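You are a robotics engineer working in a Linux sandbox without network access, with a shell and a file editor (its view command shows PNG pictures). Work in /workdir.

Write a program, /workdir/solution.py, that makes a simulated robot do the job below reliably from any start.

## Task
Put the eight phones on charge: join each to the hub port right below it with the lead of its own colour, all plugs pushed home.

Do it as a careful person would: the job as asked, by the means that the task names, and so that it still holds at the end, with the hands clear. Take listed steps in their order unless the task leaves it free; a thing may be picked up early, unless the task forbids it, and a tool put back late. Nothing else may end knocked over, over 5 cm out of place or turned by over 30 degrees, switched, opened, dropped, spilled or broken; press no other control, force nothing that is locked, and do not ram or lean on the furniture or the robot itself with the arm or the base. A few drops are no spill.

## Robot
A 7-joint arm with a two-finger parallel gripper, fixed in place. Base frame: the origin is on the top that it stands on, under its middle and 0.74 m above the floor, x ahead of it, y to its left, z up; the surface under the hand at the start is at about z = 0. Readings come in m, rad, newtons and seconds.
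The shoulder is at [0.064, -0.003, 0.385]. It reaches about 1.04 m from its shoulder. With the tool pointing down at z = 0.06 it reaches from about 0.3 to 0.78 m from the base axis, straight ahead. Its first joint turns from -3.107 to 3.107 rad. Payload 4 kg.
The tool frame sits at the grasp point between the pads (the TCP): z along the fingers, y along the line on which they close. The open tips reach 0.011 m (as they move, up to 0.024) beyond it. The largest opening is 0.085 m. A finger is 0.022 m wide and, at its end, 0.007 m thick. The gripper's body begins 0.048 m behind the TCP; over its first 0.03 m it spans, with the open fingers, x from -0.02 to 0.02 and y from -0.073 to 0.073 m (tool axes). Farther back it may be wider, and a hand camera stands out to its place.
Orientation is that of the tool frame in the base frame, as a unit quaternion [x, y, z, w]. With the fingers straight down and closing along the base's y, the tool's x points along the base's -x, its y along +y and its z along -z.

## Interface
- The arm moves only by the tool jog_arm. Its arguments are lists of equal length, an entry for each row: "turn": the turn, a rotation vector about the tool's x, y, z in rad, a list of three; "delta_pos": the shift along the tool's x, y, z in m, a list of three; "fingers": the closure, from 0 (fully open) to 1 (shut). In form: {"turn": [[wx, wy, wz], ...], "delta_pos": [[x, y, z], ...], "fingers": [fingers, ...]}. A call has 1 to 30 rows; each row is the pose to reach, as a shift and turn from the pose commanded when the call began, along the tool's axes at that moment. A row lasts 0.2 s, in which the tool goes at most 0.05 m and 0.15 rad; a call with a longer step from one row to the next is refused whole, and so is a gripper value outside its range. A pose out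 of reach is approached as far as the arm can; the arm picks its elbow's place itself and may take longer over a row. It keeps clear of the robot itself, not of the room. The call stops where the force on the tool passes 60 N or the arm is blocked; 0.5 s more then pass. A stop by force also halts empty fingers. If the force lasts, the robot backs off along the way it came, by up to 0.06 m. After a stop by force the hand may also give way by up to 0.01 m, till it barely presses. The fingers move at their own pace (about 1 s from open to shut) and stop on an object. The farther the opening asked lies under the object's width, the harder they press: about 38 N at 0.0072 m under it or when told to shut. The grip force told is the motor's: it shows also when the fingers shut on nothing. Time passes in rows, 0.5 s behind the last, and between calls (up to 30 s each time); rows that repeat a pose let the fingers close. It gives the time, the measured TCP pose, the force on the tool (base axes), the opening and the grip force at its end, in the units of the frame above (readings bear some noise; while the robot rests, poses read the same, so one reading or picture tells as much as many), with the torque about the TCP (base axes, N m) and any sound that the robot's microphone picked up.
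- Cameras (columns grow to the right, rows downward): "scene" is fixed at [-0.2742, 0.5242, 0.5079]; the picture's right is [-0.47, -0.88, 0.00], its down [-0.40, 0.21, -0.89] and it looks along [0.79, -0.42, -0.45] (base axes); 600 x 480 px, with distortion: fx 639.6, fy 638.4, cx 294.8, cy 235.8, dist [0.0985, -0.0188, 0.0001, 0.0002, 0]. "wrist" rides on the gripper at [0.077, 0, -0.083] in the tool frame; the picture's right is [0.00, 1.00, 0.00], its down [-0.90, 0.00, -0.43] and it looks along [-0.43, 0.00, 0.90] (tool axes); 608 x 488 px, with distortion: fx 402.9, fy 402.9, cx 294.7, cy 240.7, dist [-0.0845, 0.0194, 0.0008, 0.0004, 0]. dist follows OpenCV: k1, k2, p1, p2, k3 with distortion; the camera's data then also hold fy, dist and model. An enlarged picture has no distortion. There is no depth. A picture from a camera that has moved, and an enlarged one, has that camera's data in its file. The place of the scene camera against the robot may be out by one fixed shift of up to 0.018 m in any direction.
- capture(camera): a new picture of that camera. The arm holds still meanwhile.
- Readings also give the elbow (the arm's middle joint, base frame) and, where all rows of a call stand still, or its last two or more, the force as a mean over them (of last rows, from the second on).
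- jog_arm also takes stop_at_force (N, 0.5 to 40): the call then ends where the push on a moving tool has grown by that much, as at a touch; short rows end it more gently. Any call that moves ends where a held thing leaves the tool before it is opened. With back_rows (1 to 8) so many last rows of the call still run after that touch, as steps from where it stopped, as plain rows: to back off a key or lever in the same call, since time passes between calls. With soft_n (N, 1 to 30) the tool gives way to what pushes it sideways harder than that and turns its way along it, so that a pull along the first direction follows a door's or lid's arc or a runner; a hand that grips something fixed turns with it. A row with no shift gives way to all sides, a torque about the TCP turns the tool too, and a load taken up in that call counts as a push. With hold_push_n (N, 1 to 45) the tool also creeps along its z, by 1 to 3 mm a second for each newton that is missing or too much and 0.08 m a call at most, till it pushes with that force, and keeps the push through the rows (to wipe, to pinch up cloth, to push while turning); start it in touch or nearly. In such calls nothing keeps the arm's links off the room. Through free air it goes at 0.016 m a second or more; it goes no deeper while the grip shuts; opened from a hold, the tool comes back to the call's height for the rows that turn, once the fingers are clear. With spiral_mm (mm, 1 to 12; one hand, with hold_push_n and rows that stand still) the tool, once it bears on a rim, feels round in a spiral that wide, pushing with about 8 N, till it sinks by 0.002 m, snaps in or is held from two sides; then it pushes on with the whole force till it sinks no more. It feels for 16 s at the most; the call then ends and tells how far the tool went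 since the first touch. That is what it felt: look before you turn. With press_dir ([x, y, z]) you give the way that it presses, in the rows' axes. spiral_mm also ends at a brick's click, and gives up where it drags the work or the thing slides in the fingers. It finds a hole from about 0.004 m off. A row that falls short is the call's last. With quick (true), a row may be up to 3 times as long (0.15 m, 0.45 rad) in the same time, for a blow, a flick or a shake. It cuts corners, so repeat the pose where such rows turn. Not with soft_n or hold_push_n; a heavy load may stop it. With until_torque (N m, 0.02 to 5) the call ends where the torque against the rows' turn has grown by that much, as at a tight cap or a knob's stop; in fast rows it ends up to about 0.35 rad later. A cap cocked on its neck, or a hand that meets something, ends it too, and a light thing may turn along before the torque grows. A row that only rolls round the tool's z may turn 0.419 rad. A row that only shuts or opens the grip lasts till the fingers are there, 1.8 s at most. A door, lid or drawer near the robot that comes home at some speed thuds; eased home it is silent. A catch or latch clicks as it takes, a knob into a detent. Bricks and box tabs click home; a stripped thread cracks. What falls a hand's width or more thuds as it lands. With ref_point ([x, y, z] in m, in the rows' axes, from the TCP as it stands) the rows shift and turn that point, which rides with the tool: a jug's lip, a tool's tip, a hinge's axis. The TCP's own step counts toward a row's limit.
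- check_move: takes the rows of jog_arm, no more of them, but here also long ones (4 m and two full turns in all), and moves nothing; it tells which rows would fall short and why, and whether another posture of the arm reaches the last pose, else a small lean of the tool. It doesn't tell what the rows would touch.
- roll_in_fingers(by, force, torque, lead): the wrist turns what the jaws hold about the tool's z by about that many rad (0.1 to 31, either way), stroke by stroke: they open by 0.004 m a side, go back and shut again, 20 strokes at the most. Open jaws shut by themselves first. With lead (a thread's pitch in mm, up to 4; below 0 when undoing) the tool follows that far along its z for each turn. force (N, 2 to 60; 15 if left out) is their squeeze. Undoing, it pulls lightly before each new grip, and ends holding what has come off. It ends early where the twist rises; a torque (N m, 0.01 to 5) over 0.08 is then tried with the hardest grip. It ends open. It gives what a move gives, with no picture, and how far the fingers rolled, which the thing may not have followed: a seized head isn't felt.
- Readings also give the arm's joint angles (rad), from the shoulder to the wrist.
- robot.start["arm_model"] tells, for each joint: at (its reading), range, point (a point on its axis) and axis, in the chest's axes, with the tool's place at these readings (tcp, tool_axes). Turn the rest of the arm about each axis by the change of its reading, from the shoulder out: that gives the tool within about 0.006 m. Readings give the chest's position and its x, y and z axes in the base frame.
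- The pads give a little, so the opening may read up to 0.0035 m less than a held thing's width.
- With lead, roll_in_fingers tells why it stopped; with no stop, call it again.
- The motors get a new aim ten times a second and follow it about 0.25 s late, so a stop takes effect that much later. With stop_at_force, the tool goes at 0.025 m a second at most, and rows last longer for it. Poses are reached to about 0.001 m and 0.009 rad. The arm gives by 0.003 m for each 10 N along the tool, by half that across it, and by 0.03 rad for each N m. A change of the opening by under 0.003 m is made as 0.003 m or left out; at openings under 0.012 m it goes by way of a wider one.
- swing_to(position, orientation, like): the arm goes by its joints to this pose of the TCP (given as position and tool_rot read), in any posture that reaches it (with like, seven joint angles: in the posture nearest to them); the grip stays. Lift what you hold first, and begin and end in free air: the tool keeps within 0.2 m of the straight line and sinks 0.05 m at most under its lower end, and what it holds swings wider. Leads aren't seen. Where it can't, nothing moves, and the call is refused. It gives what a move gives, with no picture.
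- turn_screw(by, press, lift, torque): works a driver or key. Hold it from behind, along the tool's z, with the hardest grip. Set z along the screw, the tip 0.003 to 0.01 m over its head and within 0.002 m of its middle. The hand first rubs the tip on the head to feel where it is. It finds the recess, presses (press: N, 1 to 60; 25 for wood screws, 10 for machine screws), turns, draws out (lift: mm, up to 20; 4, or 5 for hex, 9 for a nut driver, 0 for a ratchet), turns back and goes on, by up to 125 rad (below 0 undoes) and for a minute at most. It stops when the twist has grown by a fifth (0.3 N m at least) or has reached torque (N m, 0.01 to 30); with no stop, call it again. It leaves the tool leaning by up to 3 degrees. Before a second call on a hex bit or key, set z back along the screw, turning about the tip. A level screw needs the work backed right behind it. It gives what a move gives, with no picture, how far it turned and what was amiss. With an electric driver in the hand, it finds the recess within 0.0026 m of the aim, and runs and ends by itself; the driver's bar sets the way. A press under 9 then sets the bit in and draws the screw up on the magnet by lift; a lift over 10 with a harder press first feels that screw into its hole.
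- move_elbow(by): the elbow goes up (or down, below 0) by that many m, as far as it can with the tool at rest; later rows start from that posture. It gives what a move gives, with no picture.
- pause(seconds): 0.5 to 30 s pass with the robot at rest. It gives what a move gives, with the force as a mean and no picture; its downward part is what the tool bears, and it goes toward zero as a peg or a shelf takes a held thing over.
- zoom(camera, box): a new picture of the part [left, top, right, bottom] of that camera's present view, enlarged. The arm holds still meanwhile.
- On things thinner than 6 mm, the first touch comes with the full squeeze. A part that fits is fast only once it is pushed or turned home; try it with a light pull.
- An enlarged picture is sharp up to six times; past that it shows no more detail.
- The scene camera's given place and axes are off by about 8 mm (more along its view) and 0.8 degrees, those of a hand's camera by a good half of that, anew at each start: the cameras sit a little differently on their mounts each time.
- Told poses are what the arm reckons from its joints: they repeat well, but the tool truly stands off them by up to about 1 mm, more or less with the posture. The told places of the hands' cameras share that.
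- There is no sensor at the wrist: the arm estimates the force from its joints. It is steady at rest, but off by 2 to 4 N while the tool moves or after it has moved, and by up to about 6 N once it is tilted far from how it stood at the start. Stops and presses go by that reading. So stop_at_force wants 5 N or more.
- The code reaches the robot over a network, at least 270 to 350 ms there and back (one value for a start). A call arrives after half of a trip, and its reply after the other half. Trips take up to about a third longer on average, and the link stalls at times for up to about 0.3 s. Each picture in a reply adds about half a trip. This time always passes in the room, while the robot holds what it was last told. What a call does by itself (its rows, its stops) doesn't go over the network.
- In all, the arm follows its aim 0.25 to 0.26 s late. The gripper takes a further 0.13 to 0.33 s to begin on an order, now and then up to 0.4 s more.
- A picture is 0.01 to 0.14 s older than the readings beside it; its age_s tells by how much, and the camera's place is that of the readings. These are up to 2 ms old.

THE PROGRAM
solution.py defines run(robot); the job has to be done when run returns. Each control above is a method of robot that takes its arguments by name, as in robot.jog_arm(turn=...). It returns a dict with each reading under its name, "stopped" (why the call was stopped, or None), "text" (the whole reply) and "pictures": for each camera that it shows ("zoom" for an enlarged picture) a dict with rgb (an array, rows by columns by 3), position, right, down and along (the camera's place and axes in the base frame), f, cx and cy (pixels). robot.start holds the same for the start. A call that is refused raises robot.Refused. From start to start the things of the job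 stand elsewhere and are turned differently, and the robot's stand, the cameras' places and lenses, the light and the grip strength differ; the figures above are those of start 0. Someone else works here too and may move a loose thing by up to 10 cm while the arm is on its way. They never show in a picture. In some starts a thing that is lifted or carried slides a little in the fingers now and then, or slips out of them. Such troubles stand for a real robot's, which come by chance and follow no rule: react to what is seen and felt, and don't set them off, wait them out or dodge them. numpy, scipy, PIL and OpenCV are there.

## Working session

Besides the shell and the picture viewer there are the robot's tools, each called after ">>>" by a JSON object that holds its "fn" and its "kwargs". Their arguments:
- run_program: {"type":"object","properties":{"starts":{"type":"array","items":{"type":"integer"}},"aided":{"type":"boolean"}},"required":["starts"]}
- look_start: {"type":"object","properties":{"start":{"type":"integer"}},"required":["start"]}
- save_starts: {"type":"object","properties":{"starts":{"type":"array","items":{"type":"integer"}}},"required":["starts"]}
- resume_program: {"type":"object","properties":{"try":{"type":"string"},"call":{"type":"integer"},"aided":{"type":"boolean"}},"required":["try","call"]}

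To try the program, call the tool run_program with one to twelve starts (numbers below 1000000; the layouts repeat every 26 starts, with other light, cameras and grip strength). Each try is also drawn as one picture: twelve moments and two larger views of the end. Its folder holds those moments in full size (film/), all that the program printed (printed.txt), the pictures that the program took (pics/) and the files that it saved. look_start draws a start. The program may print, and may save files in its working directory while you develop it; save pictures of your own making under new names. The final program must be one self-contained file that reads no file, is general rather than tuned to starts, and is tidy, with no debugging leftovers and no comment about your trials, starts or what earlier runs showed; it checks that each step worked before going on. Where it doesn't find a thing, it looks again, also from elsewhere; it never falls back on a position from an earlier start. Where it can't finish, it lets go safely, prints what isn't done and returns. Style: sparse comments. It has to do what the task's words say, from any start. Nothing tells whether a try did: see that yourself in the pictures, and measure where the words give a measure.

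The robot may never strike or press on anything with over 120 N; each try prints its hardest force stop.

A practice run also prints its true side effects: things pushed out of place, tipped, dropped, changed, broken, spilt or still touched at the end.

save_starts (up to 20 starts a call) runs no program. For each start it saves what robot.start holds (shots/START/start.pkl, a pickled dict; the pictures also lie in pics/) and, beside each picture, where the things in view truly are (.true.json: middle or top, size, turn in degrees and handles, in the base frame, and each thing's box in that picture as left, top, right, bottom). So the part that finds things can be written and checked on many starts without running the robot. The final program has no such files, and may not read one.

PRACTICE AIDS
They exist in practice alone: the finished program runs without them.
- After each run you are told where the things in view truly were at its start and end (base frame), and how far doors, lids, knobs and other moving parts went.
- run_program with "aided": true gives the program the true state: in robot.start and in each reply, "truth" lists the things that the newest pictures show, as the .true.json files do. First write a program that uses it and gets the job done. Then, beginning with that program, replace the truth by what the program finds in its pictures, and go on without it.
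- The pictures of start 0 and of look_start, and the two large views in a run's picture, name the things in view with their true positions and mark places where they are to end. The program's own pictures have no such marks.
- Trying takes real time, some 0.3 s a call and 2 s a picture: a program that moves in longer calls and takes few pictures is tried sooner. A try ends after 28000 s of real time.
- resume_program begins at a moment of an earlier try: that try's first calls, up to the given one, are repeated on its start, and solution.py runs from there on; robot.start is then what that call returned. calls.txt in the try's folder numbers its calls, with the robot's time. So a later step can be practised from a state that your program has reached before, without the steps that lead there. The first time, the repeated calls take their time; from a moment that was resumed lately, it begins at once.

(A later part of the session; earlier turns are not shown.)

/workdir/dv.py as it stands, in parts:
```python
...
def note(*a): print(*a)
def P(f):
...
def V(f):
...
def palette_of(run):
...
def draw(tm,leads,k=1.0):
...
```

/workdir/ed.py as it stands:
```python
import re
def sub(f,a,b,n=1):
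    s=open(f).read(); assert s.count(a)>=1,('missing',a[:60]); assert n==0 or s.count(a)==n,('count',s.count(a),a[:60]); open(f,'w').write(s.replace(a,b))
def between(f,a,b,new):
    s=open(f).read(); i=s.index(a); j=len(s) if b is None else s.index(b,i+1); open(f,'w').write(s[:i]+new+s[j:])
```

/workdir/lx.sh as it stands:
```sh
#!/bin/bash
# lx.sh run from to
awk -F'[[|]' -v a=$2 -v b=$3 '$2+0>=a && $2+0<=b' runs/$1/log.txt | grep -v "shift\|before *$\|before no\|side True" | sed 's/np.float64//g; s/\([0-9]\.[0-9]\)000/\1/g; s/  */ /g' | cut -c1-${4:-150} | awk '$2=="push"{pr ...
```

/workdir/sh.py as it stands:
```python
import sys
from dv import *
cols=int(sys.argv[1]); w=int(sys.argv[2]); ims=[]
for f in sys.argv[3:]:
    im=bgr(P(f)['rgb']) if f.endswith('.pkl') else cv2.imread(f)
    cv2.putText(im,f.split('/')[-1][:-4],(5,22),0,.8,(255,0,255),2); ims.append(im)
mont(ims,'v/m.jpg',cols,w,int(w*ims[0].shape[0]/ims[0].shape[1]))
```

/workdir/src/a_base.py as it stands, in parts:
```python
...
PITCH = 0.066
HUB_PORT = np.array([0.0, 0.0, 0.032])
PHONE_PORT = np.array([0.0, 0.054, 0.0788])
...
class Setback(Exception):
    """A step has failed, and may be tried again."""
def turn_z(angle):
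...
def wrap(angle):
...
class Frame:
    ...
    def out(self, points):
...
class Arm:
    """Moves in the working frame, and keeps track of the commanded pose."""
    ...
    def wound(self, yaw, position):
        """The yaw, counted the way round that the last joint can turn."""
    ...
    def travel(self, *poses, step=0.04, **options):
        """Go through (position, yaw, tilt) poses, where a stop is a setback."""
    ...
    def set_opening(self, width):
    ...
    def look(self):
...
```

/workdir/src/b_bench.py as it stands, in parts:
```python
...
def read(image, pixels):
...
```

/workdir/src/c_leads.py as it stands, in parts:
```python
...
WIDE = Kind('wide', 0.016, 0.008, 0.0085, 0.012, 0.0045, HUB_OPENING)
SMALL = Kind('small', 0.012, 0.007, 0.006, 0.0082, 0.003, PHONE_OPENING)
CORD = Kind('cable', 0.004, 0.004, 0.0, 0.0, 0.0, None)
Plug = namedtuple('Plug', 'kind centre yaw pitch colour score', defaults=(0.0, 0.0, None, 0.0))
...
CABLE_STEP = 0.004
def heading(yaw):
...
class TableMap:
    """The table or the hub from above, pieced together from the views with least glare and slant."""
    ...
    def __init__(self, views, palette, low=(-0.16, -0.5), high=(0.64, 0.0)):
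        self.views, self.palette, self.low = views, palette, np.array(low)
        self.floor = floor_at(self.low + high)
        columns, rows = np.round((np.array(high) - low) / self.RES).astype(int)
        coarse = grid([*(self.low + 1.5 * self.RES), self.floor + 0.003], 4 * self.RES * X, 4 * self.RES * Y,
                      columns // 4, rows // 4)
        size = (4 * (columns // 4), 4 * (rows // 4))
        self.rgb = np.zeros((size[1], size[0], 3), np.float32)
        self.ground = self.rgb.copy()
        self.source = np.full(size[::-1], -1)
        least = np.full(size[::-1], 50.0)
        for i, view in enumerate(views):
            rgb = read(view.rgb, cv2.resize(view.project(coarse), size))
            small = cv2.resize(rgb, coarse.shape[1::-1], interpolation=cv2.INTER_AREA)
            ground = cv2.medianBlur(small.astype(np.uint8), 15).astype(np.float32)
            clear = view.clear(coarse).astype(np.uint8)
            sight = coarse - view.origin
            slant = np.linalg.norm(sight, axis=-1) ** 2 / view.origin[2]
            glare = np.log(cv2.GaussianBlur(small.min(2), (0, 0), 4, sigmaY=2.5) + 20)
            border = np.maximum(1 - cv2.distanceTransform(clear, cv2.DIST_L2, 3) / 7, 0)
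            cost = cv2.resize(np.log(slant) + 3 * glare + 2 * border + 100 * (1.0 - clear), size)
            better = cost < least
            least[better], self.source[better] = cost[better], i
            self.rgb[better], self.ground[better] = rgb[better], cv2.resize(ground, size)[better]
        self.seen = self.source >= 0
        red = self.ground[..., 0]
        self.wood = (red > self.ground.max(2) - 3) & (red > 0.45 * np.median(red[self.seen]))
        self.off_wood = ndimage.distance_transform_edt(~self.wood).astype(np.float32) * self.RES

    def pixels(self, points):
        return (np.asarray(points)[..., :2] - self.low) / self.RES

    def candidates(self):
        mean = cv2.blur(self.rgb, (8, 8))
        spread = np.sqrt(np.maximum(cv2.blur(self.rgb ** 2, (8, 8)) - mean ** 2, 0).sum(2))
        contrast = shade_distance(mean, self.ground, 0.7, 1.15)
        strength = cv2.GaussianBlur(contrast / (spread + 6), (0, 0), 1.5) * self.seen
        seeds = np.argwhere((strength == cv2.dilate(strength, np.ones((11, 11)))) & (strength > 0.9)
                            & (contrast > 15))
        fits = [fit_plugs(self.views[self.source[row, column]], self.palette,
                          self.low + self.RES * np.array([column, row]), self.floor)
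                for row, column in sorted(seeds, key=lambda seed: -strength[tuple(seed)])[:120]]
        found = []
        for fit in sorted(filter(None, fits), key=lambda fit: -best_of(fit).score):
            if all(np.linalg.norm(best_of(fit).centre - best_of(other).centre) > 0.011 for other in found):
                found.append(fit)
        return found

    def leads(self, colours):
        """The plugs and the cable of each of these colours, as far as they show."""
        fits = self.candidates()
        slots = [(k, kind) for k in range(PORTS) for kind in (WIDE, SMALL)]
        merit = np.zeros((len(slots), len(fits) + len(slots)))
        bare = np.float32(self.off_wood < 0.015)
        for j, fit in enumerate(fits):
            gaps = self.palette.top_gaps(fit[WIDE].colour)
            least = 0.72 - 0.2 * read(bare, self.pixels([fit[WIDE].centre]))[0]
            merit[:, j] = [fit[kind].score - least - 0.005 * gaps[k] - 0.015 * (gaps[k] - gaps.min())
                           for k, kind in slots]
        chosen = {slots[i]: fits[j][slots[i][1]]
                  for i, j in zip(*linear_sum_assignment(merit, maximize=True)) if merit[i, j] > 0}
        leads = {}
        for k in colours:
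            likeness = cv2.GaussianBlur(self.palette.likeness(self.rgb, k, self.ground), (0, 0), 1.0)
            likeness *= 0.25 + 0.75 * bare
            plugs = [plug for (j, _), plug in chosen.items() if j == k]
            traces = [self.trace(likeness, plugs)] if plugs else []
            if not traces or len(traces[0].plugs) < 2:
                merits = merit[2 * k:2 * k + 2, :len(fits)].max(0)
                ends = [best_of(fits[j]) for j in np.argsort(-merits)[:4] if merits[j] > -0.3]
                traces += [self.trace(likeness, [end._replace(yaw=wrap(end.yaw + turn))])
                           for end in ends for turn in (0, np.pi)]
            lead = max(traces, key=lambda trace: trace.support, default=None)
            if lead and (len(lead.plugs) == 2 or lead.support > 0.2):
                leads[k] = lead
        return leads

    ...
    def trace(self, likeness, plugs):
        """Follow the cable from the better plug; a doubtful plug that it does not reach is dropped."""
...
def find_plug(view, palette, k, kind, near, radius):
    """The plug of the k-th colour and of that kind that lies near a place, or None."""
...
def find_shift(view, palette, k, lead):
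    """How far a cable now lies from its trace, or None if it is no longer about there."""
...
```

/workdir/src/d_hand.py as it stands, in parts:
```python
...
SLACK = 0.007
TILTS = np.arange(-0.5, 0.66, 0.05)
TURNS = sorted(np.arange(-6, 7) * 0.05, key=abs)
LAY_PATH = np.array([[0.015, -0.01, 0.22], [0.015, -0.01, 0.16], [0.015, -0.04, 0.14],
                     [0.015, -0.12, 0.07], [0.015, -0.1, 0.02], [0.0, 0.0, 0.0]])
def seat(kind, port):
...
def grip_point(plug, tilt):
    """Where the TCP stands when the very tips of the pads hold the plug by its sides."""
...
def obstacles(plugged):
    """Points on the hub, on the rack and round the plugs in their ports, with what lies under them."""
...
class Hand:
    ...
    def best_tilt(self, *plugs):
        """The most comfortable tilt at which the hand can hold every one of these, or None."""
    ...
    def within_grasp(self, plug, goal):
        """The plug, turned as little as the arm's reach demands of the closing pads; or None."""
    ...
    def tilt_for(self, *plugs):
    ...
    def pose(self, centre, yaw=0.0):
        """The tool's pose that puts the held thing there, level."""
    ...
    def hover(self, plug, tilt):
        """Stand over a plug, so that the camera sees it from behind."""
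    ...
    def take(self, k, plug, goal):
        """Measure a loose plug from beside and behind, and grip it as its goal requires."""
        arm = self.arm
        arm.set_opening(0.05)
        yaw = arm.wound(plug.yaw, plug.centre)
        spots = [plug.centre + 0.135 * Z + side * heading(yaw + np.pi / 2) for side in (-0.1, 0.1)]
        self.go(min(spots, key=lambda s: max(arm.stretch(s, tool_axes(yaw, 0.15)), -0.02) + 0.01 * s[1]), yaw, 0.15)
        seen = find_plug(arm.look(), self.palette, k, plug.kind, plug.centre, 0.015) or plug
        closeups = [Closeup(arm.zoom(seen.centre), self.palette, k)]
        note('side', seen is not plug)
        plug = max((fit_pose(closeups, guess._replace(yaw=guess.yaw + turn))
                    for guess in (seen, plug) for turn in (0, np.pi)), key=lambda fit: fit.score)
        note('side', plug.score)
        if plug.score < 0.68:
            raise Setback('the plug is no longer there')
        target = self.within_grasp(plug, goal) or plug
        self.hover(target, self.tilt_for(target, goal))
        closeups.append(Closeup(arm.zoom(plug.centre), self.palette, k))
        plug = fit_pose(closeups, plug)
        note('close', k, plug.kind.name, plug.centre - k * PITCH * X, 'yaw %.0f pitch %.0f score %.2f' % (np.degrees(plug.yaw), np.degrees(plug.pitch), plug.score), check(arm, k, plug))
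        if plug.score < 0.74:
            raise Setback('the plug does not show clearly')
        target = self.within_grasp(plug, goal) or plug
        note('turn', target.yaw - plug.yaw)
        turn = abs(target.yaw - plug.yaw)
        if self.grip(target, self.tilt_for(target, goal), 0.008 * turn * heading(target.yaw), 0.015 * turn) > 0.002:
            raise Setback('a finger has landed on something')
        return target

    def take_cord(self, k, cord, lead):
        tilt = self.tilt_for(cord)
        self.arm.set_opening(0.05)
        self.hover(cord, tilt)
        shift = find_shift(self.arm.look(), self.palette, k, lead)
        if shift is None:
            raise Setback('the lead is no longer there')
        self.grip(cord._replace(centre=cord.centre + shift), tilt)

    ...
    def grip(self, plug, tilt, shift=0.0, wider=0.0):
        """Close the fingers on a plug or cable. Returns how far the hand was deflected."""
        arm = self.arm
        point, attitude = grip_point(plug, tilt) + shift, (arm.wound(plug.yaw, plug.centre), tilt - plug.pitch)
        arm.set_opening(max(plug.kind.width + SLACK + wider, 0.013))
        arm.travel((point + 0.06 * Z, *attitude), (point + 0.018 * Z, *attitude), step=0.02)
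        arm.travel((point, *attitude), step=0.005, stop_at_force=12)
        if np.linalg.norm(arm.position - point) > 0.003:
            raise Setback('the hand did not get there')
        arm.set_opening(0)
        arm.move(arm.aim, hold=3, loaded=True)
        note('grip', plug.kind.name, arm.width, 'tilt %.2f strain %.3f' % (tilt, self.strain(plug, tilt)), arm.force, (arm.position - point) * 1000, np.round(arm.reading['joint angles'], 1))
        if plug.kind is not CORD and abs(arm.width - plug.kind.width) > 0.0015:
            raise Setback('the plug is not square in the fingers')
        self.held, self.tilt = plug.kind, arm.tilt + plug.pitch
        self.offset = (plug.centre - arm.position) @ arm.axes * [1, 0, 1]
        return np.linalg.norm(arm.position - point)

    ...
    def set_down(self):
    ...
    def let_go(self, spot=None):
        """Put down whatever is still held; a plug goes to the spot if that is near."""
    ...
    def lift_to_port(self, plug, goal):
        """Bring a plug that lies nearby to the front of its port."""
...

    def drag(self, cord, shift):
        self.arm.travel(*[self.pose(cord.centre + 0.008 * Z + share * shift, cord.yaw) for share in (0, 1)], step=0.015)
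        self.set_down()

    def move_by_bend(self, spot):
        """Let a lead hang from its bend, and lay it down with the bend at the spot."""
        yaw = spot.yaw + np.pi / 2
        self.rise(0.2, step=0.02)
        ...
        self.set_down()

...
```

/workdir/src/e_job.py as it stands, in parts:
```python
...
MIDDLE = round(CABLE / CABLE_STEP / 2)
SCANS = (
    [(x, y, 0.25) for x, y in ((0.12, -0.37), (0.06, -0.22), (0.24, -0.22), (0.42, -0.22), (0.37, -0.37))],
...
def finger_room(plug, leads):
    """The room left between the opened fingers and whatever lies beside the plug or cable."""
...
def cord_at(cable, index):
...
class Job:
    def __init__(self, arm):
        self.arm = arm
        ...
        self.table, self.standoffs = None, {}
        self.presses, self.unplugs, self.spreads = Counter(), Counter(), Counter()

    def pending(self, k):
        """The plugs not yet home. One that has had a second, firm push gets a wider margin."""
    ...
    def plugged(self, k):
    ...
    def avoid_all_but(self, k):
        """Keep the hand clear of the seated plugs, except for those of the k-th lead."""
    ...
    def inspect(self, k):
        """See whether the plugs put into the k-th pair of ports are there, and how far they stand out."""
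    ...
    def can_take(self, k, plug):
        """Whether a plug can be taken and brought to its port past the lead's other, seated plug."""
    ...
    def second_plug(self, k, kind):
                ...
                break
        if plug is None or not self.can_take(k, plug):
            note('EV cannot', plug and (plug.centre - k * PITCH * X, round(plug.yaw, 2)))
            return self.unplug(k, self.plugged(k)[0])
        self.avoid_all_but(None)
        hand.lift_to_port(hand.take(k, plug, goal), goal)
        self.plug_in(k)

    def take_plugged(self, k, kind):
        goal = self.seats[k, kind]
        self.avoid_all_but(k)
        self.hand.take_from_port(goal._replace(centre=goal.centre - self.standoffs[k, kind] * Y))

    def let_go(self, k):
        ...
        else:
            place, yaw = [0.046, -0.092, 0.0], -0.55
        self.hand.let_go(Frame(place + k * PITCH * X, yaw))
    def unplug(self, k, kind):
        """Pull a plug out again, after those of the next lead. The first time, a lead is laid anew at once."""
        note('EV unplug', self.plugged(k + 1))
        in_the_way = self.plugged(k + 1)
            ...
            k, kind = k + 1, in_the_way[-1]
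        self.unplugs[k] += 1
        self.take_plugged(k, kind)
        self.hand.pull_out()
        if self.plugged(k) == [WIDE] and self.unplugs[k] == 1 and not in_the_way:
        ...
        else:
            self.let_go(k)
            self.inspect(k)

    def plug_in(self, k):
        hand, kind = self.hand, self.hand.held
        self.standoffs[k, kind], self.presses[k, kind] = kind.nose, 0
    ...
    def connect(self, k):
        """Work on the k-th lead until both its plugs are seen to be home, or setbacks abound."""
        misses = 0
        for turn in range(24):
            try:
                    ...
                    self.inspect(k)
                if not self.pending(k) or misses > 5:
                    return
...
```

View /workdir/v/m.jpg

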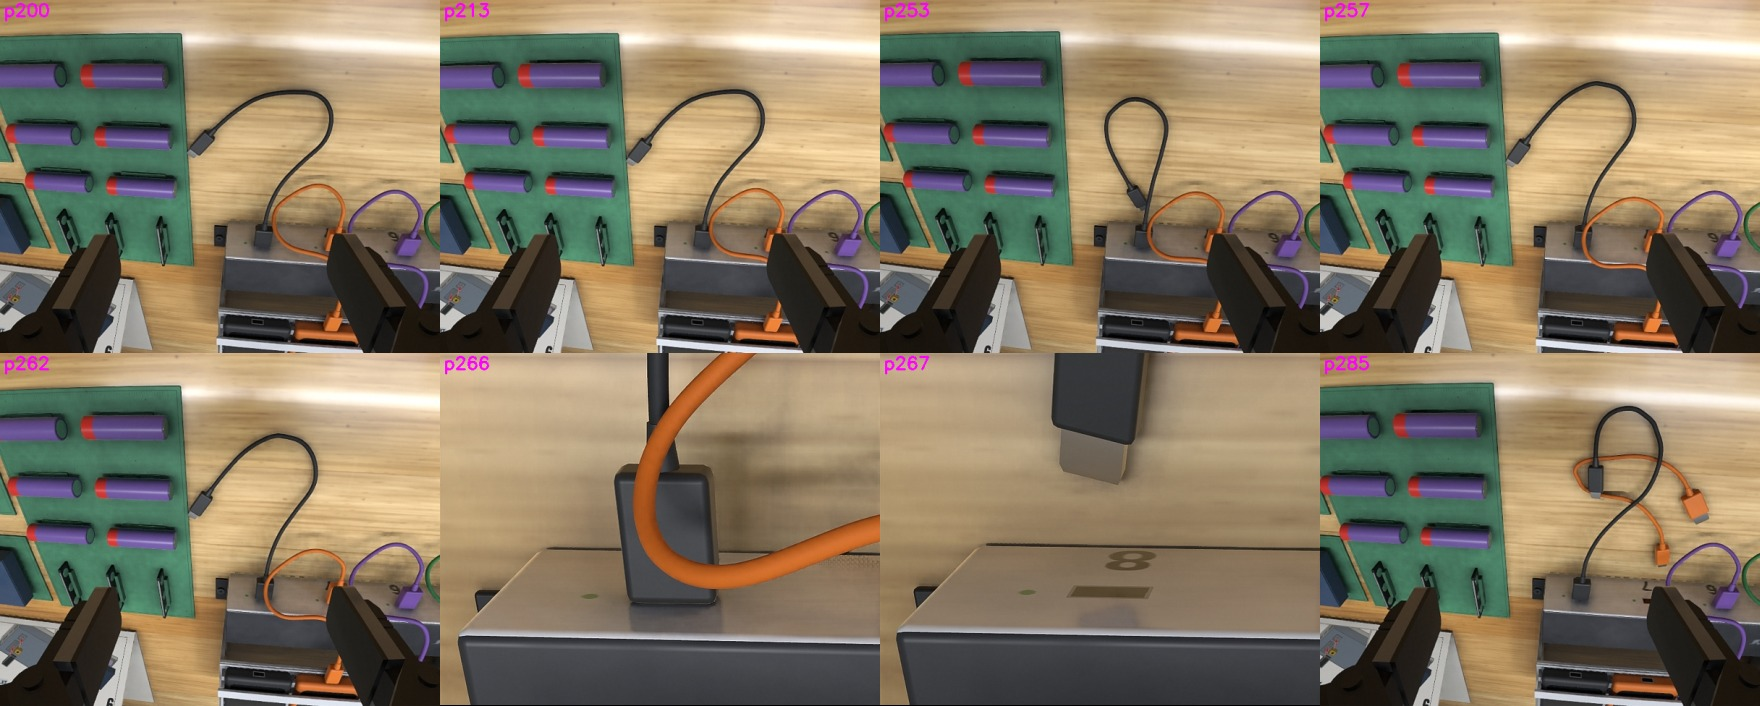

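```bash
cd /workdir && grep -h SETBACK runs/03[4579]_start*/log.txt | cut -d' ' -f4- | cut -c1-60 | sort | uniq -c | sort -rn; for r in 036 042; do for f in runs/${r}_start*/log.txt; do awk '/close . /{k=$4} / turn /{t=$3} /before TRUE/{ if (k=="small" && t!="") {print t, $0; t=""} }' $f; done; done | sed 's/\[[0-9|]*\] before TRUE//; s/[][]/ /g' | awk '{printf "%.2f:%s ", $1,$3}'; echo; for f in runs/03[4579]_start*/log.txt; do n=$(grep -c "EV unplug" $f); [ $n -gt 0 ] && echo -n "$(echo $f | cut -c6-17):$n "; done; ./lx.sh 042_start311 1520 1620 130 | cut -c1-150 | head -30
```

```text
     18 the lead is no longer there 
      6 stopped in row 7: the held thing left the tool; the commande
      3 the plug did not go in 
      3 stopped in row 9: the held thing left the tool; the commande
      2 the plug is no longer there 
      2 the hand did not get there 
      2 stopped in row 5: the held thing left the tool; the commande
      2 a finger has landed on something 
      1 the plug is not square in the fingers 
      1 the plug has shifted in the fingers 
      1 stopped in row 6: the held thing left the tool; the commande
      1 stopped in row 4: the force on the tool changed by as much a
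      1 stopped in row 3: the held thing left the tool; the commande
      1 stopped in row 10: the held thing left the tool; the command
-0.30:-1. 0.30:0.2 -0.30:1.5 0.30:-0.1 -0.30:0.6 -0.30:0.7 0.30:0.5 -0.30:1.6 0.30:2. -0.30:-1.5 -0.30:3.7 0.30:0.8 -0.30:0.7 0.30:1.7 -0.30:3.4 -0.30:1.4 0.30:1.6 -0.30:1.8 0.30:1.2 -0.30:1.2 -0.60:4. 0.60:1.8 -0.45:4.6 -0.60:2.7 -0.60:5.3 -0.60:6.2 0.60:0.8 0.60:2.4 -0.45:3.4 -0.60:3.6 -0.60:0. -0.60:4.4 0.60:2.2 -0.45:3.3 -0.60:5.3 -0.60:4.8 -0.60:1.1 0.60:3.3 -0.45:7.1 -0.60:2.8 -0.60:2.4 
034_start208:3 034_start211:1 034_start230:1 035_start262:1 035_start266:24 035_start271:1 035_start272:4 037_start292:1 037_start308:1 037_start311:16 [1521|433] side 1.0675
[1521|433] SETBACK 6 the hand cannot get at it 
[1525|434] standoff wide 1.0600 0.3600 [-1.5 -0.5 0. ] False
[1525|434] inspect 6 [0.5, -1000.0]
[1525|434] EV press
[1528|434] ! jog_arm None ['heard: pop']
[1528|434] SETBACK 6 the hand did not get there 
[1532|435] standoff wide 1.0900 0.4 [-1.25 -1. 0. ] False
[1532|435] inspect 6 [1.0, -1000.0]
[1534|436] standoff wide 0.3500 0.2 [ 2. -8.25 0. ] False
[1535|437] standoff small 0.4200 0.3100 [-1.25 -0.5 0. ] True
[1535|437] inspect 5 [-1000.0, -1000.0]
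[1535|437] === port 5 2574.8
[1535|437] inspect 5 [-1000.0, -1000.0]
[1547|442] scan 5:1/0.2 7:2/0.7 map442
[1571|454] scan 5:1/0.2 7:2/0.7 map454
[1571|454] park 5 lift [ 0.2828 -0.2215 0.002 ] [ 0.24 -0.43 0. ] 0.0
[1574|455] SETBACK 5 the lead is no longer there 
[1576|455] inspect 5 [-1000.0, -1000.0]
[1588|460] scan 7:2/0.7 map460
[1612|472] scan 7:2/0.7 5:1/0.2 map472
[1612|472] park 5 lift [ 0.2895 -0.2075 0.002 ] [ 0.24 -0.43 0. ] 0.0
[1615|473] SETBACK 5 the lead is no longer there 
[1617|473] inspect 5 [-1000.0, -1000.0]
```

```bash
cd /workdir && python3 sh.py 4 440 runs/042_start311/p{358,369,411,417,422,429,435,455}.pkl
```

```text
(no output)
```

View /workdir/v/m.jpg

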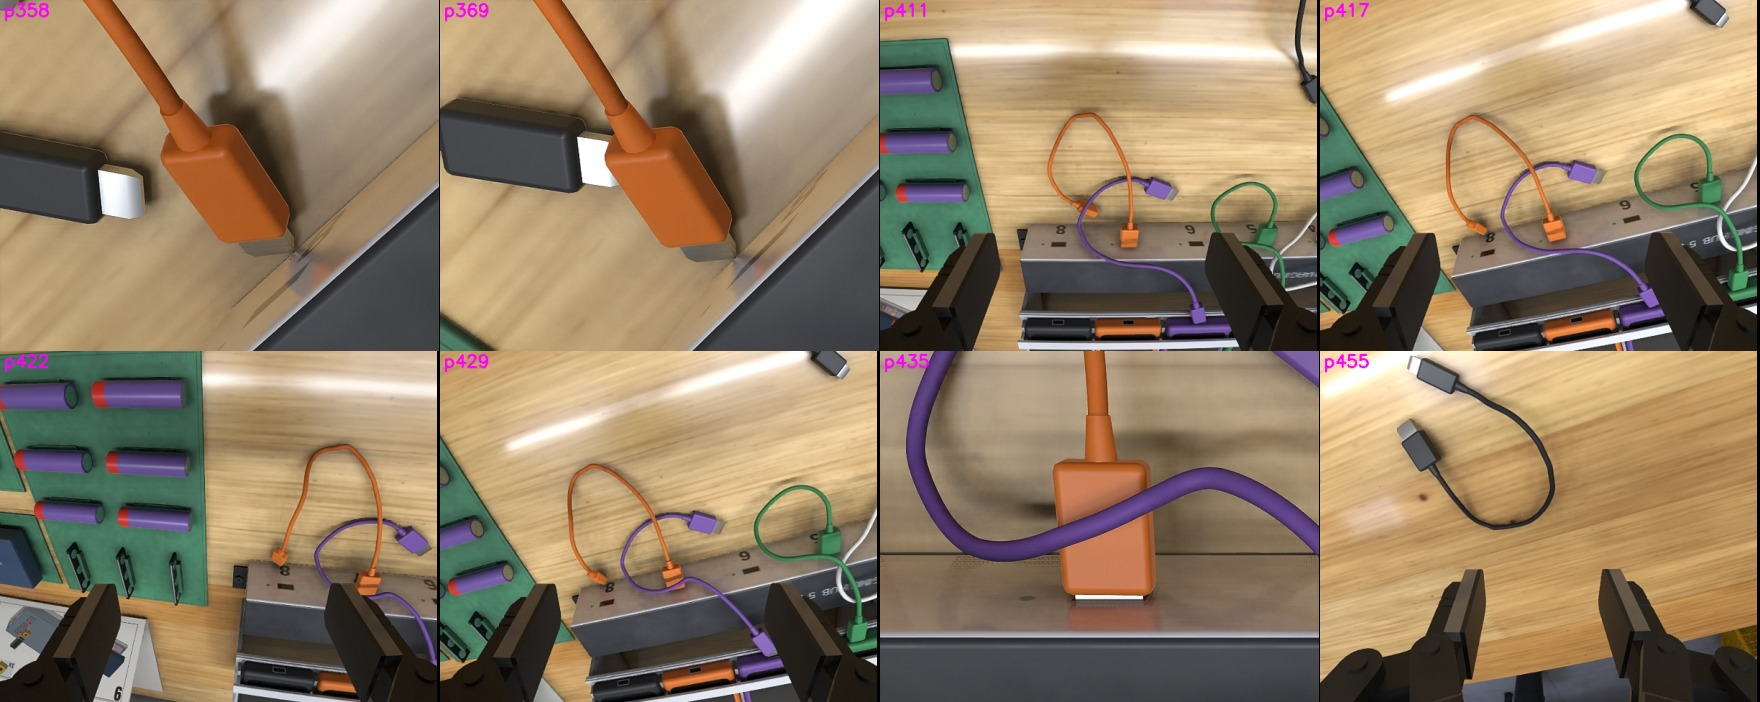

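```bash
cd /workdir && cat > t28.py <<'E'
from dv import *
import re
def stub(run):
    p=P(sorted(glob.glob(run+'/p*.pkl'))[30]); a=Arm.__new__(Arm); a.frame=Frame(*p['frame']); return Hand(a,None)
for f in sorted(glob.glob('runs/03[4-9]_start*/log.txt')+glob.glob('runs/04[0-2]_start*/log.txt')):
    h=None; k=0; last=None; out=[]
    for l in open(f):
        m=re.search(r'=== port (\d)',l)
        if m: k=int(m[1])
        m=re.search(r'EV cannot \(array\(\[(.*?)\]\), (\S+)\)',l)
        if not m: continue
        c=np.array(m[1].split(','),float); w=float(m[2])
        if c[2]>0.02 or (last is not None and np.linalg.norm(c-last)<0.012): continue
        last=c; h=h or stub(f[:-8])
        plug=Plug(SMALL,c+k*PITCH*X,w); goal=seat(SMALL,PHONE_PORT+k*PITCH*X)
        h.obstacles=obstacles([seat(WIDE,HUB_PORT+j*PITCH*X) for j in range(k+1)])
        r=[]
        for n in (6,9):
            TURNS[:]=sorted(np.arange(-n,n+1)*0.05,key=abs)
            t=h.within_grasp(plug,goal); r.append('-' if t is None else '%.2f'%(t.yaw-w))
        TURNS[:]=sorted(np.arange(-6,7)*0.05,key=abs)
        for back in (0.02,0.03):
            cord=Plug(CORD,(plug.centre-back*heading(w))*[1,1,0]+0.002*Z,w)
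            g=Plug(CORD,np.array([0.046+k*PITCH,-0.092,0.002])-back*heading(-0.55),-0.55)
            t=h.within_grasp(cord,g); r.append('-' if t is None else '%.2f/%.2f'%(t.yaw-w,h.best_tilt(t,g)))
        print(f[5:-8],l.split()[0],'k',k,c[:2],w,'|',*r)
E
python3 t28.py
```

```text
034_start208 [666|184] k 7 [ 0.0132 -0.0168] 0.45 | - - -0.15/0.15 -0.15/0.15
034_start208 [836|237] k 7 [ 0.0237 -0.0241] 0.28 | - - -0.05/0.15 0.00/0.25
034_start211 [474|132] k 5 [-0.0341 -0.0406] 1.28 | - - - -0.10/0.65
034_start230 [500|141] k 4 [ 0.     -0.0175] 0.65 | - - - 0.00/0.15
035_start262 [320|92] k 3 [-0.005  -0.0221] 0.76 | - - - 0.00/0.15
035_start266 [648|178] k 7 [-0.0323 -0.0602] 1.61 | - - - -
035_start266 [727|198] k 7 [ 0.0131 -0.052 ] 0.93 | - - - -
035_start266 [923|254] k 7 [ 0.0283 -0.0505] 0.54 | - - - -
035_start266 [977|268] k 7 [ 0.051 -0.064] -0.0 | -0.10 -0.10 -0.10/0.55 -0.10/0.50
035_start271 [631|172] k 7 [ 0.0244 -0.0251] 0.48 | - - - -
035_start272 [815|229] k 7 [ 0.0575 -0.0337] -0.16 | -0.05 -0.05 0.00/0.60 0.00/0.55
035_start272 [868|243] k 7 [ 0.0626 -0.0607] -0.35 | 0.00 0.00 0.00/0.60 0.00/0.55
035_start272 [969|275] k 7 [-0.023  -0.0467] 1.23 | - - - -
036_start231 [423|123] k 3 [ 0.0133 -0.0192] 0.37 | - - 0.00/0.15 0.00/0.15
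037_start292 [470|132] k 5 [ 0.0044 -0.0191] 0.62 | - - 0.00/0.15 0.00/0.15
037_start308 [515|138] k 5 [-0.0209 -0.0299] 0.99 | - - - -0.15/0.15
037_start311 [1471|433] k 6 [ 0.0751 -0.0131] -0.49 | 0.00 0.00 0.00/0.25 0.00/0.25
037_start311 [2227|678] k 6 [ 0.0612 -0.0134] -0.32 | 0.00 0.00 0.00/0.25 0.00/0.25
037_start311 [2546|739] k 6 [ 0.073  -0.0173] -0.25 | 0.00 0.00 0.00/0.40 0.00/0.35
037_start311 [2751|779] k 7 [ 0.0945 -0.0437] 1.4 | - - - -
040_start0 [301|84] k 2 [ 0.0206 -0.0167] 0.52 | - - 0.00/0.15 0.00/0.15
040_start0 [1383|360] k 6 [-0.0175 -0.0208] 0.04 | - - 0.00/0.15 0.00/0.15
040_start303 [3207|927] k 5 [ 0.0335 -0.0372] -0.8 | - 0.35 0.00/0.15 0.00/0.15
040_start303 [4725|1328] k 6 [ 0.0591 -0.0554] 0.53 | - -0.35 - -
040_start303 [5060|1415] k 6 [ 0.0327 -0.0418] 0.88 | - -0.35 0.00/-0.10 0.00/-0.10
040_start303 [5272|1455] k 6 [ 0.0455 -0.037 ] 0.63 | - -0.40 - 0.25/-0.15
040_start303 [5821|1569] k 7 [ 0.047  -0.0683] 0.24 | - -0.35 - -
040_start303 [6073|1630] k 7 [ 0.0338 -0.0787] 0.31 | - -0.35 - -
040_start304 [646|174] k 0 [ 0.0507 -0.0177] 0.25 | 0.00 0.00 0.00/-0.20 0.00/-0.20
040_start304 [2286|592] k 0 [ 0.065  -0.0143] -0.79 | - 0.35 0.25/-0.05 0.05/-0.10
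040_start311 [681|172] k 1 [ 0.1234 -0.0325] -1.52 | - 0.40 0.30/0.25 0.25/0.25
040_start311 [2121|555] k 5 [ 0.0819 -0.0124] -1.0 | - 0.45 0.00/0.45 0.00/0.25
040_start311 [2335|603] k 5 [ 0.0463 -0.0144] -0.7 | 0.25 0.25 - -
041_start0 [875|245] k 7 [ 0.0969 -0.0431] 1.59 | - - - -
041_start304 [1047|289] k 7 [ 0.0947 -0.0985] 1.57 | 0.00 0.00 0.00/-0.15 0.00/-0.20
041_start311 [237|69] k 0 [ 0.0288 -0.0161] 0.49 | 0.00 0.00 0.00/0.15 0.00/0.15
041_start311 [572|158] k 2 [ 0.0127 -0.0149] 0.73 | - - 0.00/0.15 0.00/0.15
041_start311 [1547|419] k 6 [ 0.0477 -0.0265] 0.75 | - - - -
041_start311 [1644|443] k 6 [ 0.0338 -0.0279] 0.88 | - - 0.05/-0.10 0.00/-0.15
041_start311 [2198|560] k 6 [ 0.0467 -0.0266] 0.57 | - -0.35 - -
041_start311 [2486|620] k 6 [ 0.0312 -0.0311] 0.88 | - -0.45 0.00/-0.10 0.00/-0.15
041_start311 [2510|623] k 6 [ 0.0462 -0.0313] 0.59 | - -0.35 - 0.30/-0.15
041_start311 [2585|641] k 6 [ 0.0565 -0.0227] 0.47 | - -0.35 - -
042_start272 [472|139] k 4 [-0.01   -0.0163] 0.79 | - - - -0.05/0.05
042_start311 [861|253] k 7 [ 0.0068 -0.0338] 0.56 | - - - -
042_start311 [1083|310] k 7 [-0.009  -0.0737] 0.64 | - -0.45 - -
042_start311 [1238|351] k 6 [ 0.0712 -0.0144] -0.62 | 0.10 0.10 0.00/0.20 0.00/0.20
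042_start311 [1445|411] k 6 [ 0.0393 -0.0211] 1.19 | - - - -
042_start311 [1474|417] k 6 [ 0.0751 -0.0131] 0.55 | - - - -
042_start311 [3827|1344] k 7 [ 0.1344 -0.0477] -1.65 | 0.25 0.25 0.10/0.45 0.10/0.50
```

```bash
cd /workdir && cp -r src keep/src042 && python3 - <<'E'
from ed import *
c,d,e='src/c_leads.py','src/d_hand.py','src/e_job.py'
sub(c,"""        bare = np.float32(self.off_wood < 0.015)
""","")
sub(c,"read(bare, self.pixels([fit[WIDE].centre]))","read(self.bare, self.pixels([fit[WIDE].centre]))")
sub(c,"""            likeness = cv2.GaussianBlur(self.palette.likeness(self.rgb, k, self.ground), (0, 0), 1.0)
            likeness *= 0.25 + 0.75 * bare
""","""            likeness = self.likeness(k)
""")
sub(c,"""astype(np.float32) * self.RES

""","""astype(np.float32) * self.RES
        self.bare = np.float32(self.off_wood < 0.015)

""")
sub(c,"""    def candidates(self):""","""    def likeness(self, k):
        likeness = self.palette.likeness(self.rgb, k, self.ground)
        return cv2.GaussianBlur(likeness, (0, 0), 1.0) * (0.25 + 0.75 * self.bare)

    def candidates(self):""")
sub(d,"np.arange(-6, 7) * 0.05","np.arange(-9, 10) * 0.05")
sub(d,"""        turn = abs(target.yaw - plug.yaw)
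        if self.grip(target, self.tilt_for(target, goal), 0.008 * turn * heading(target.yaw), 0.015 * turn) > 0.002:
""","""        # Pads that turn a plug as they close also squeeze it forward.
        turn = abs(target.yaw - plug.yaw)
        squeezed = target._replace(centre=target.centre + 0.007 * turn * heading(target.yaw))
        if self.grip(squeezed, self.tilt_for(target, goal), wider=0.015 * turn) > 0.002:
""")
between(d,"    def take_cord(","        arm.travel((point, *attitude), step=0.005",'''    def take_cord(self, k, cord, lead, *goals, wider=0.0):
        tilt = self.tilt_for(cord, *goals)
        self.arm.set_opening(0.05)
        self.hover(cord, tilt)
        shift = find_shift(self.arm.look(), self.palette, k, lead)
        if shift is None:
            raise Setback('the lead is no longer there')
        self.grip(cord._replace(centre=cord.centre + shift), tilt, wider=wider)

    def take_from_port(self, plug, from_side):
        """Grip a plug that is in its port; coming from the side brushes the neighbour's loop off it."""
        tilt = self.tilt_for(plug)
        self.arm.set_opening(0.05)
        self.hover(plug, tilt)
        self.grip(plug, tilt, shift=-0.003 * Y - 0.004 * Z, approach=SIDEWAYS if from_side else DOWNWARD)

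    def grip(self, plug, tilt, shift=0.0, wider=0.0, approach=DOWNWARD):
        """Close the fingers on a plug or cable. Returns how far the hand was deflected."""
        arm = self.arm
        point, attitude = grip_point(plug, tilt) + shift, (arm.wound(plug.yaw, plug.centre), tilt - plug.pitch)
        arm.set_opening(max(plug.kind.width + SLACK, 0.013) + wider)
        arm.travel(*[(point + offset, *attitude) for offset in approach], step=0.02)
''')
sub(d,"LAY_PATH =","""DOWNWARD = np.array([[0.0, 0.0, 0.06], [0.0, 0.0, 0.018]])
SIDEWAYS = np.array([[0.035, 0.0, 0.06], [0.035, 0.0, 0.02], [0.03, 0.0, 0.0105], [0.02, 0.0, 0.0105],
                     [0.01, 0.0, 0.0105], [0.0, 0.0, 0.0105], [0.0, 0.0, 0.0105]])
LAY_PATH =""")
between(d,"    def drag(","    def move_by_bend",'''    def drag(self, cord, shift, turn=0.0):
        self.arm.travel(*[self.pose(cord.centre + 0.008 * Z + share * shift, cord.yaw + share ** 2 * turn)
                          for share in (0, 0.5, 1)], step=0.015)
        self.set_down()

''')
sub(e,"self.presses, self.unplugs, self.spreads = Counter(), Counter(), Counter()","self.presses, self.unplugs, self.spreads, self.draws = (Counter() for _ in range(4))")
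sub(e,"SCANS = (","CLEARING = Frame([0.046, -0.092, 0.0], -0.55)\nSCANS = (")
sub(e,"""        if plug is None or not self.can_take(k, plug):
            note('EV cannot', plug and (plug.centre - k * PITCH * X, round(plug.yaw, 2)))
            return self.unplug(k, self.plugged(k)[0])
        self.avoid_all_but(None)
        hand.lift_to_port(hand.take(k, plug, goal), goal)
        self.plug_in(k)

    def take_plugged(self, k, kind):
        goal = self.seats[k, kind]
        self.avoid_all_but(k)
        self.hand.take_from_port(goal._replace(centre=goal.centre - self.standoffs[k, kind] * Y))
""","""        takeable = plug and self.can_take(k, plug)
        self.avoid_all_but(None)
        if takeable:
            hand.lift_to_port(hand.take(k, plug, goal), goal)
            return self.plug_in(k)
        note('EV cannot', plug and (plug.centre - k * PITCH * X, round(plug.yaw, 2)))
        if not (plug and kind is SMALL and self.draws[k] < 2 and self.draw_out(k, plug, view)):
            self.unplug(k, self.plugged(k)[0])

    def draw_out(self, k, plug, view):
        \"\"\"Drag the small plug into the open by its cable; False if that cannot be got at either.\"\"\"
        hand, table = self.hand, TableMap([view], self.palette)
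        lead = table.trace(table.likeness(k), [plug])
        lead = lead._replace(shown=lead.shown * (np.linalg.norm(lead.points - plug.centre[:2], axis=1) < 0.08))
        for index in range(2, 12):
            cord = cord_at(lead.cable[::-1], index)
            goal = Plug(CORD, CLEARING.out([0, -0.017 - index * CABLE_STEP, 0.002]) + k * PITCH * X, CLEARING.yaw)
            hold = hand.within_grasp(cord, goal)
            if hold and hold.centre[1] < 0 and finger_room(cord, {k: lead}) > 0.003:
                note('EV draw', index, hold.centre - k * PITCH * X, hold.yaw, hold.yaw - cord.yaw)
                self.draws[k] += 1
                hand.take_cord(k, hold, lead, goal, wider=0.003 + 0.02 * abs(hold.yaw - cord.yaw))
                hand.drag(hold, goal.centre - hold.centre, wrap(goal.yaw - hold.yaw))
                return True
        return False

    def take_plugged(self, k, kind, from_side=False):
        goal = self.seats[k, kind]
        self.avoid_all_but(k)
        self.hand.take_from_port(goal._replace(centre=goal.centre - self.standoffs[k, kind] * Y), from_side)
""")
sub(e,"place, yaw = [0.046, -0.092, 0.0], -0.55","place, yaw = CLEARING.origin, CLEARING.yaw")
sub(e,"""        self.unplugs[k] += 1
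        self.take_plugged(k, kind)
""","""        self.unplugs[k], self.draws[k] = self.unplugs[k] + 1, 0
        self.take_plugged(k, kind, from_side=k > 0 and self.plugged(k) == [WIDE])
""")
sub(e,"""            self.let_go(k)
            self.inspect(k)

    def plug_in""","""            self.let_go(k)
            self.inspect(k)
        self.inspect(k - 1)

    def plug_in""")
sub(e,"""        \"\"\"Work on the k-th lead until both its plugs are seen to be home, or setbacks abound.\"\"\"
        misses = 0
""","""        \"\"\"Work on the k-th lead until its plugs are seen to be home, or the last lead's are no longer.\"\"\"
        misses, before = 0, self.plugged(k - 1)
""")
sub(e,"if not self.pending(k) or misses > 5:","if not self.pending(k) or misses > 5 or self.plugged(k - 1) != before:")
sub(e,"note('EV unplug', self.plugged(k + 1))","note('EV unplug', len(self.plugged(k + 1)))")
E
cat > x12.py <<'E'
# experiment: even ports: forced draw-out; ports 1,3,5,7: forced unplugs (2 for 3 and 7)
_ct = Job.can_take
_do = Job.draw_out
FORCED = Counter()
def ct(self, k, plug):
    if self.plugged(k) == [WIDE] and FORCED[k] < (2 if k in (3, 7) else 1):
        FORCED[k] += 1; self.force = k % 2
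        note('EV forced')
        return False
    self.force = 0
    return _ct(self, k, plug)
Job.can_take = ct
Job.draw_out = lambda self, *a: False if getattr(self, 'force', 0) else _do(self, *a)
E
python3 build.py dev x12.py
cat > t29.py <<'E'
from dv import *
ims=[]
for run,n,k in (('034_start208',184,7),('034_start211',132,5),('034_start230',141,4),('035_start262',92,3),('036_start231',123,3),('037_start292',132,5),('037_start308',138,5),('042_start272',139,4)):
    run='runs/'+run; pal=palette_of(run); view=V(run+'/p%03d.pkl'%n)
    p=P(run+'/p%03d.pkl'%n); a=Arm.__new__(Arm); a.frame=Frame(*p['frame']); hand=Hand(a,pal)
    hand.obstacles=obstacles([seat(WIDE,HUB_PORT+j*PITCH*X) for j in range(k+1)])
    plug=find_plug(view,pal,k,SMALL,np.array([0.05+k*PITCH,-0.075,0]),0.12)
    table=TableMap([view],pal); lead=table.trace(table.likeness(k),[plug])
    im=draw(table,{k:lead},2.0)
    for index in range(2,12):
        cord=cord_at(lead.cable[::-1],index)
        goal=Plug(CORD,CLEARING.out([0,-0.017-index*CABLE_STEP,0.002])+k*PITCH*X,CLEARING.yaw)
        hold=hand.within_grasp(cord,goal)
        if hold and finger_room(cord,{k:lead})>0.003:
            print(run,index,hold.centre-k*PITCH*X,hold.yaw,hold.yaw-cord.yaw,hand.best_tilt(hold,goal))
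            for s in (-1,1):
                q=hold.centre+np.array([[s*.008,-.018,0],[s*.015,-.018,0],[s*.015,.004,0],[s*.008,.004,0]])@turn_z(hold.yaw).T
                q=table.pixels(q)*2; q[:,1]=im.shape[0]-q[:,1]; cv2.polylines(im,[q.astype(np.int32)],True,(0,0,255),1)
            break
    else: print(run,None)
    x=int((k*PITCH+.16)*2000); ims.append(im[:340,x-140:x+220])
cv2.imwrite('v/m.jpg',np.vstack([np.hstack(ims[:4]),np.hstack(ims[4:])]))
E
python3 t29.py
```

```text
1675 lines
runs/034_start208 2 [ 0.024 -0.039  0.002] 0.30269908169871973 -0.15000000000000002 0.1499999999999999
runs/034_start211 11 [ 0.0226 -0.0621  0.002 ] 1.0495452670735883 0.0 0.1499999999999999
runs/034_start230 3 [ 0.0172 -0.0403  0.002 ] 0.6370038305145465 0.0 0.1499999999999999
runs/035_start262 4 [ 0.0172 -0.0461  0.002 ] 0.6853981633974428 0.0 0.1499999999999999
runs/036_start231 2 [ 0.0225 -0.0424  0.002 ] 0.4136561541296512 0.0 0.1499999999999999
runs/037_start292 2 [ 0.019  -0.0391  0.002 ] 0.5989823732985852 0.0 0.1499999999999999
runs/037_start308 8 [ 0.019  -0.0578  0.002 ] 0.8646921901799154 0.0 0.1499999999999999
runs/042_start272 4 [ 0.0126 -0.04    0.002 ] 0.7503981633974421 0.0 0.1499999999999999
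```

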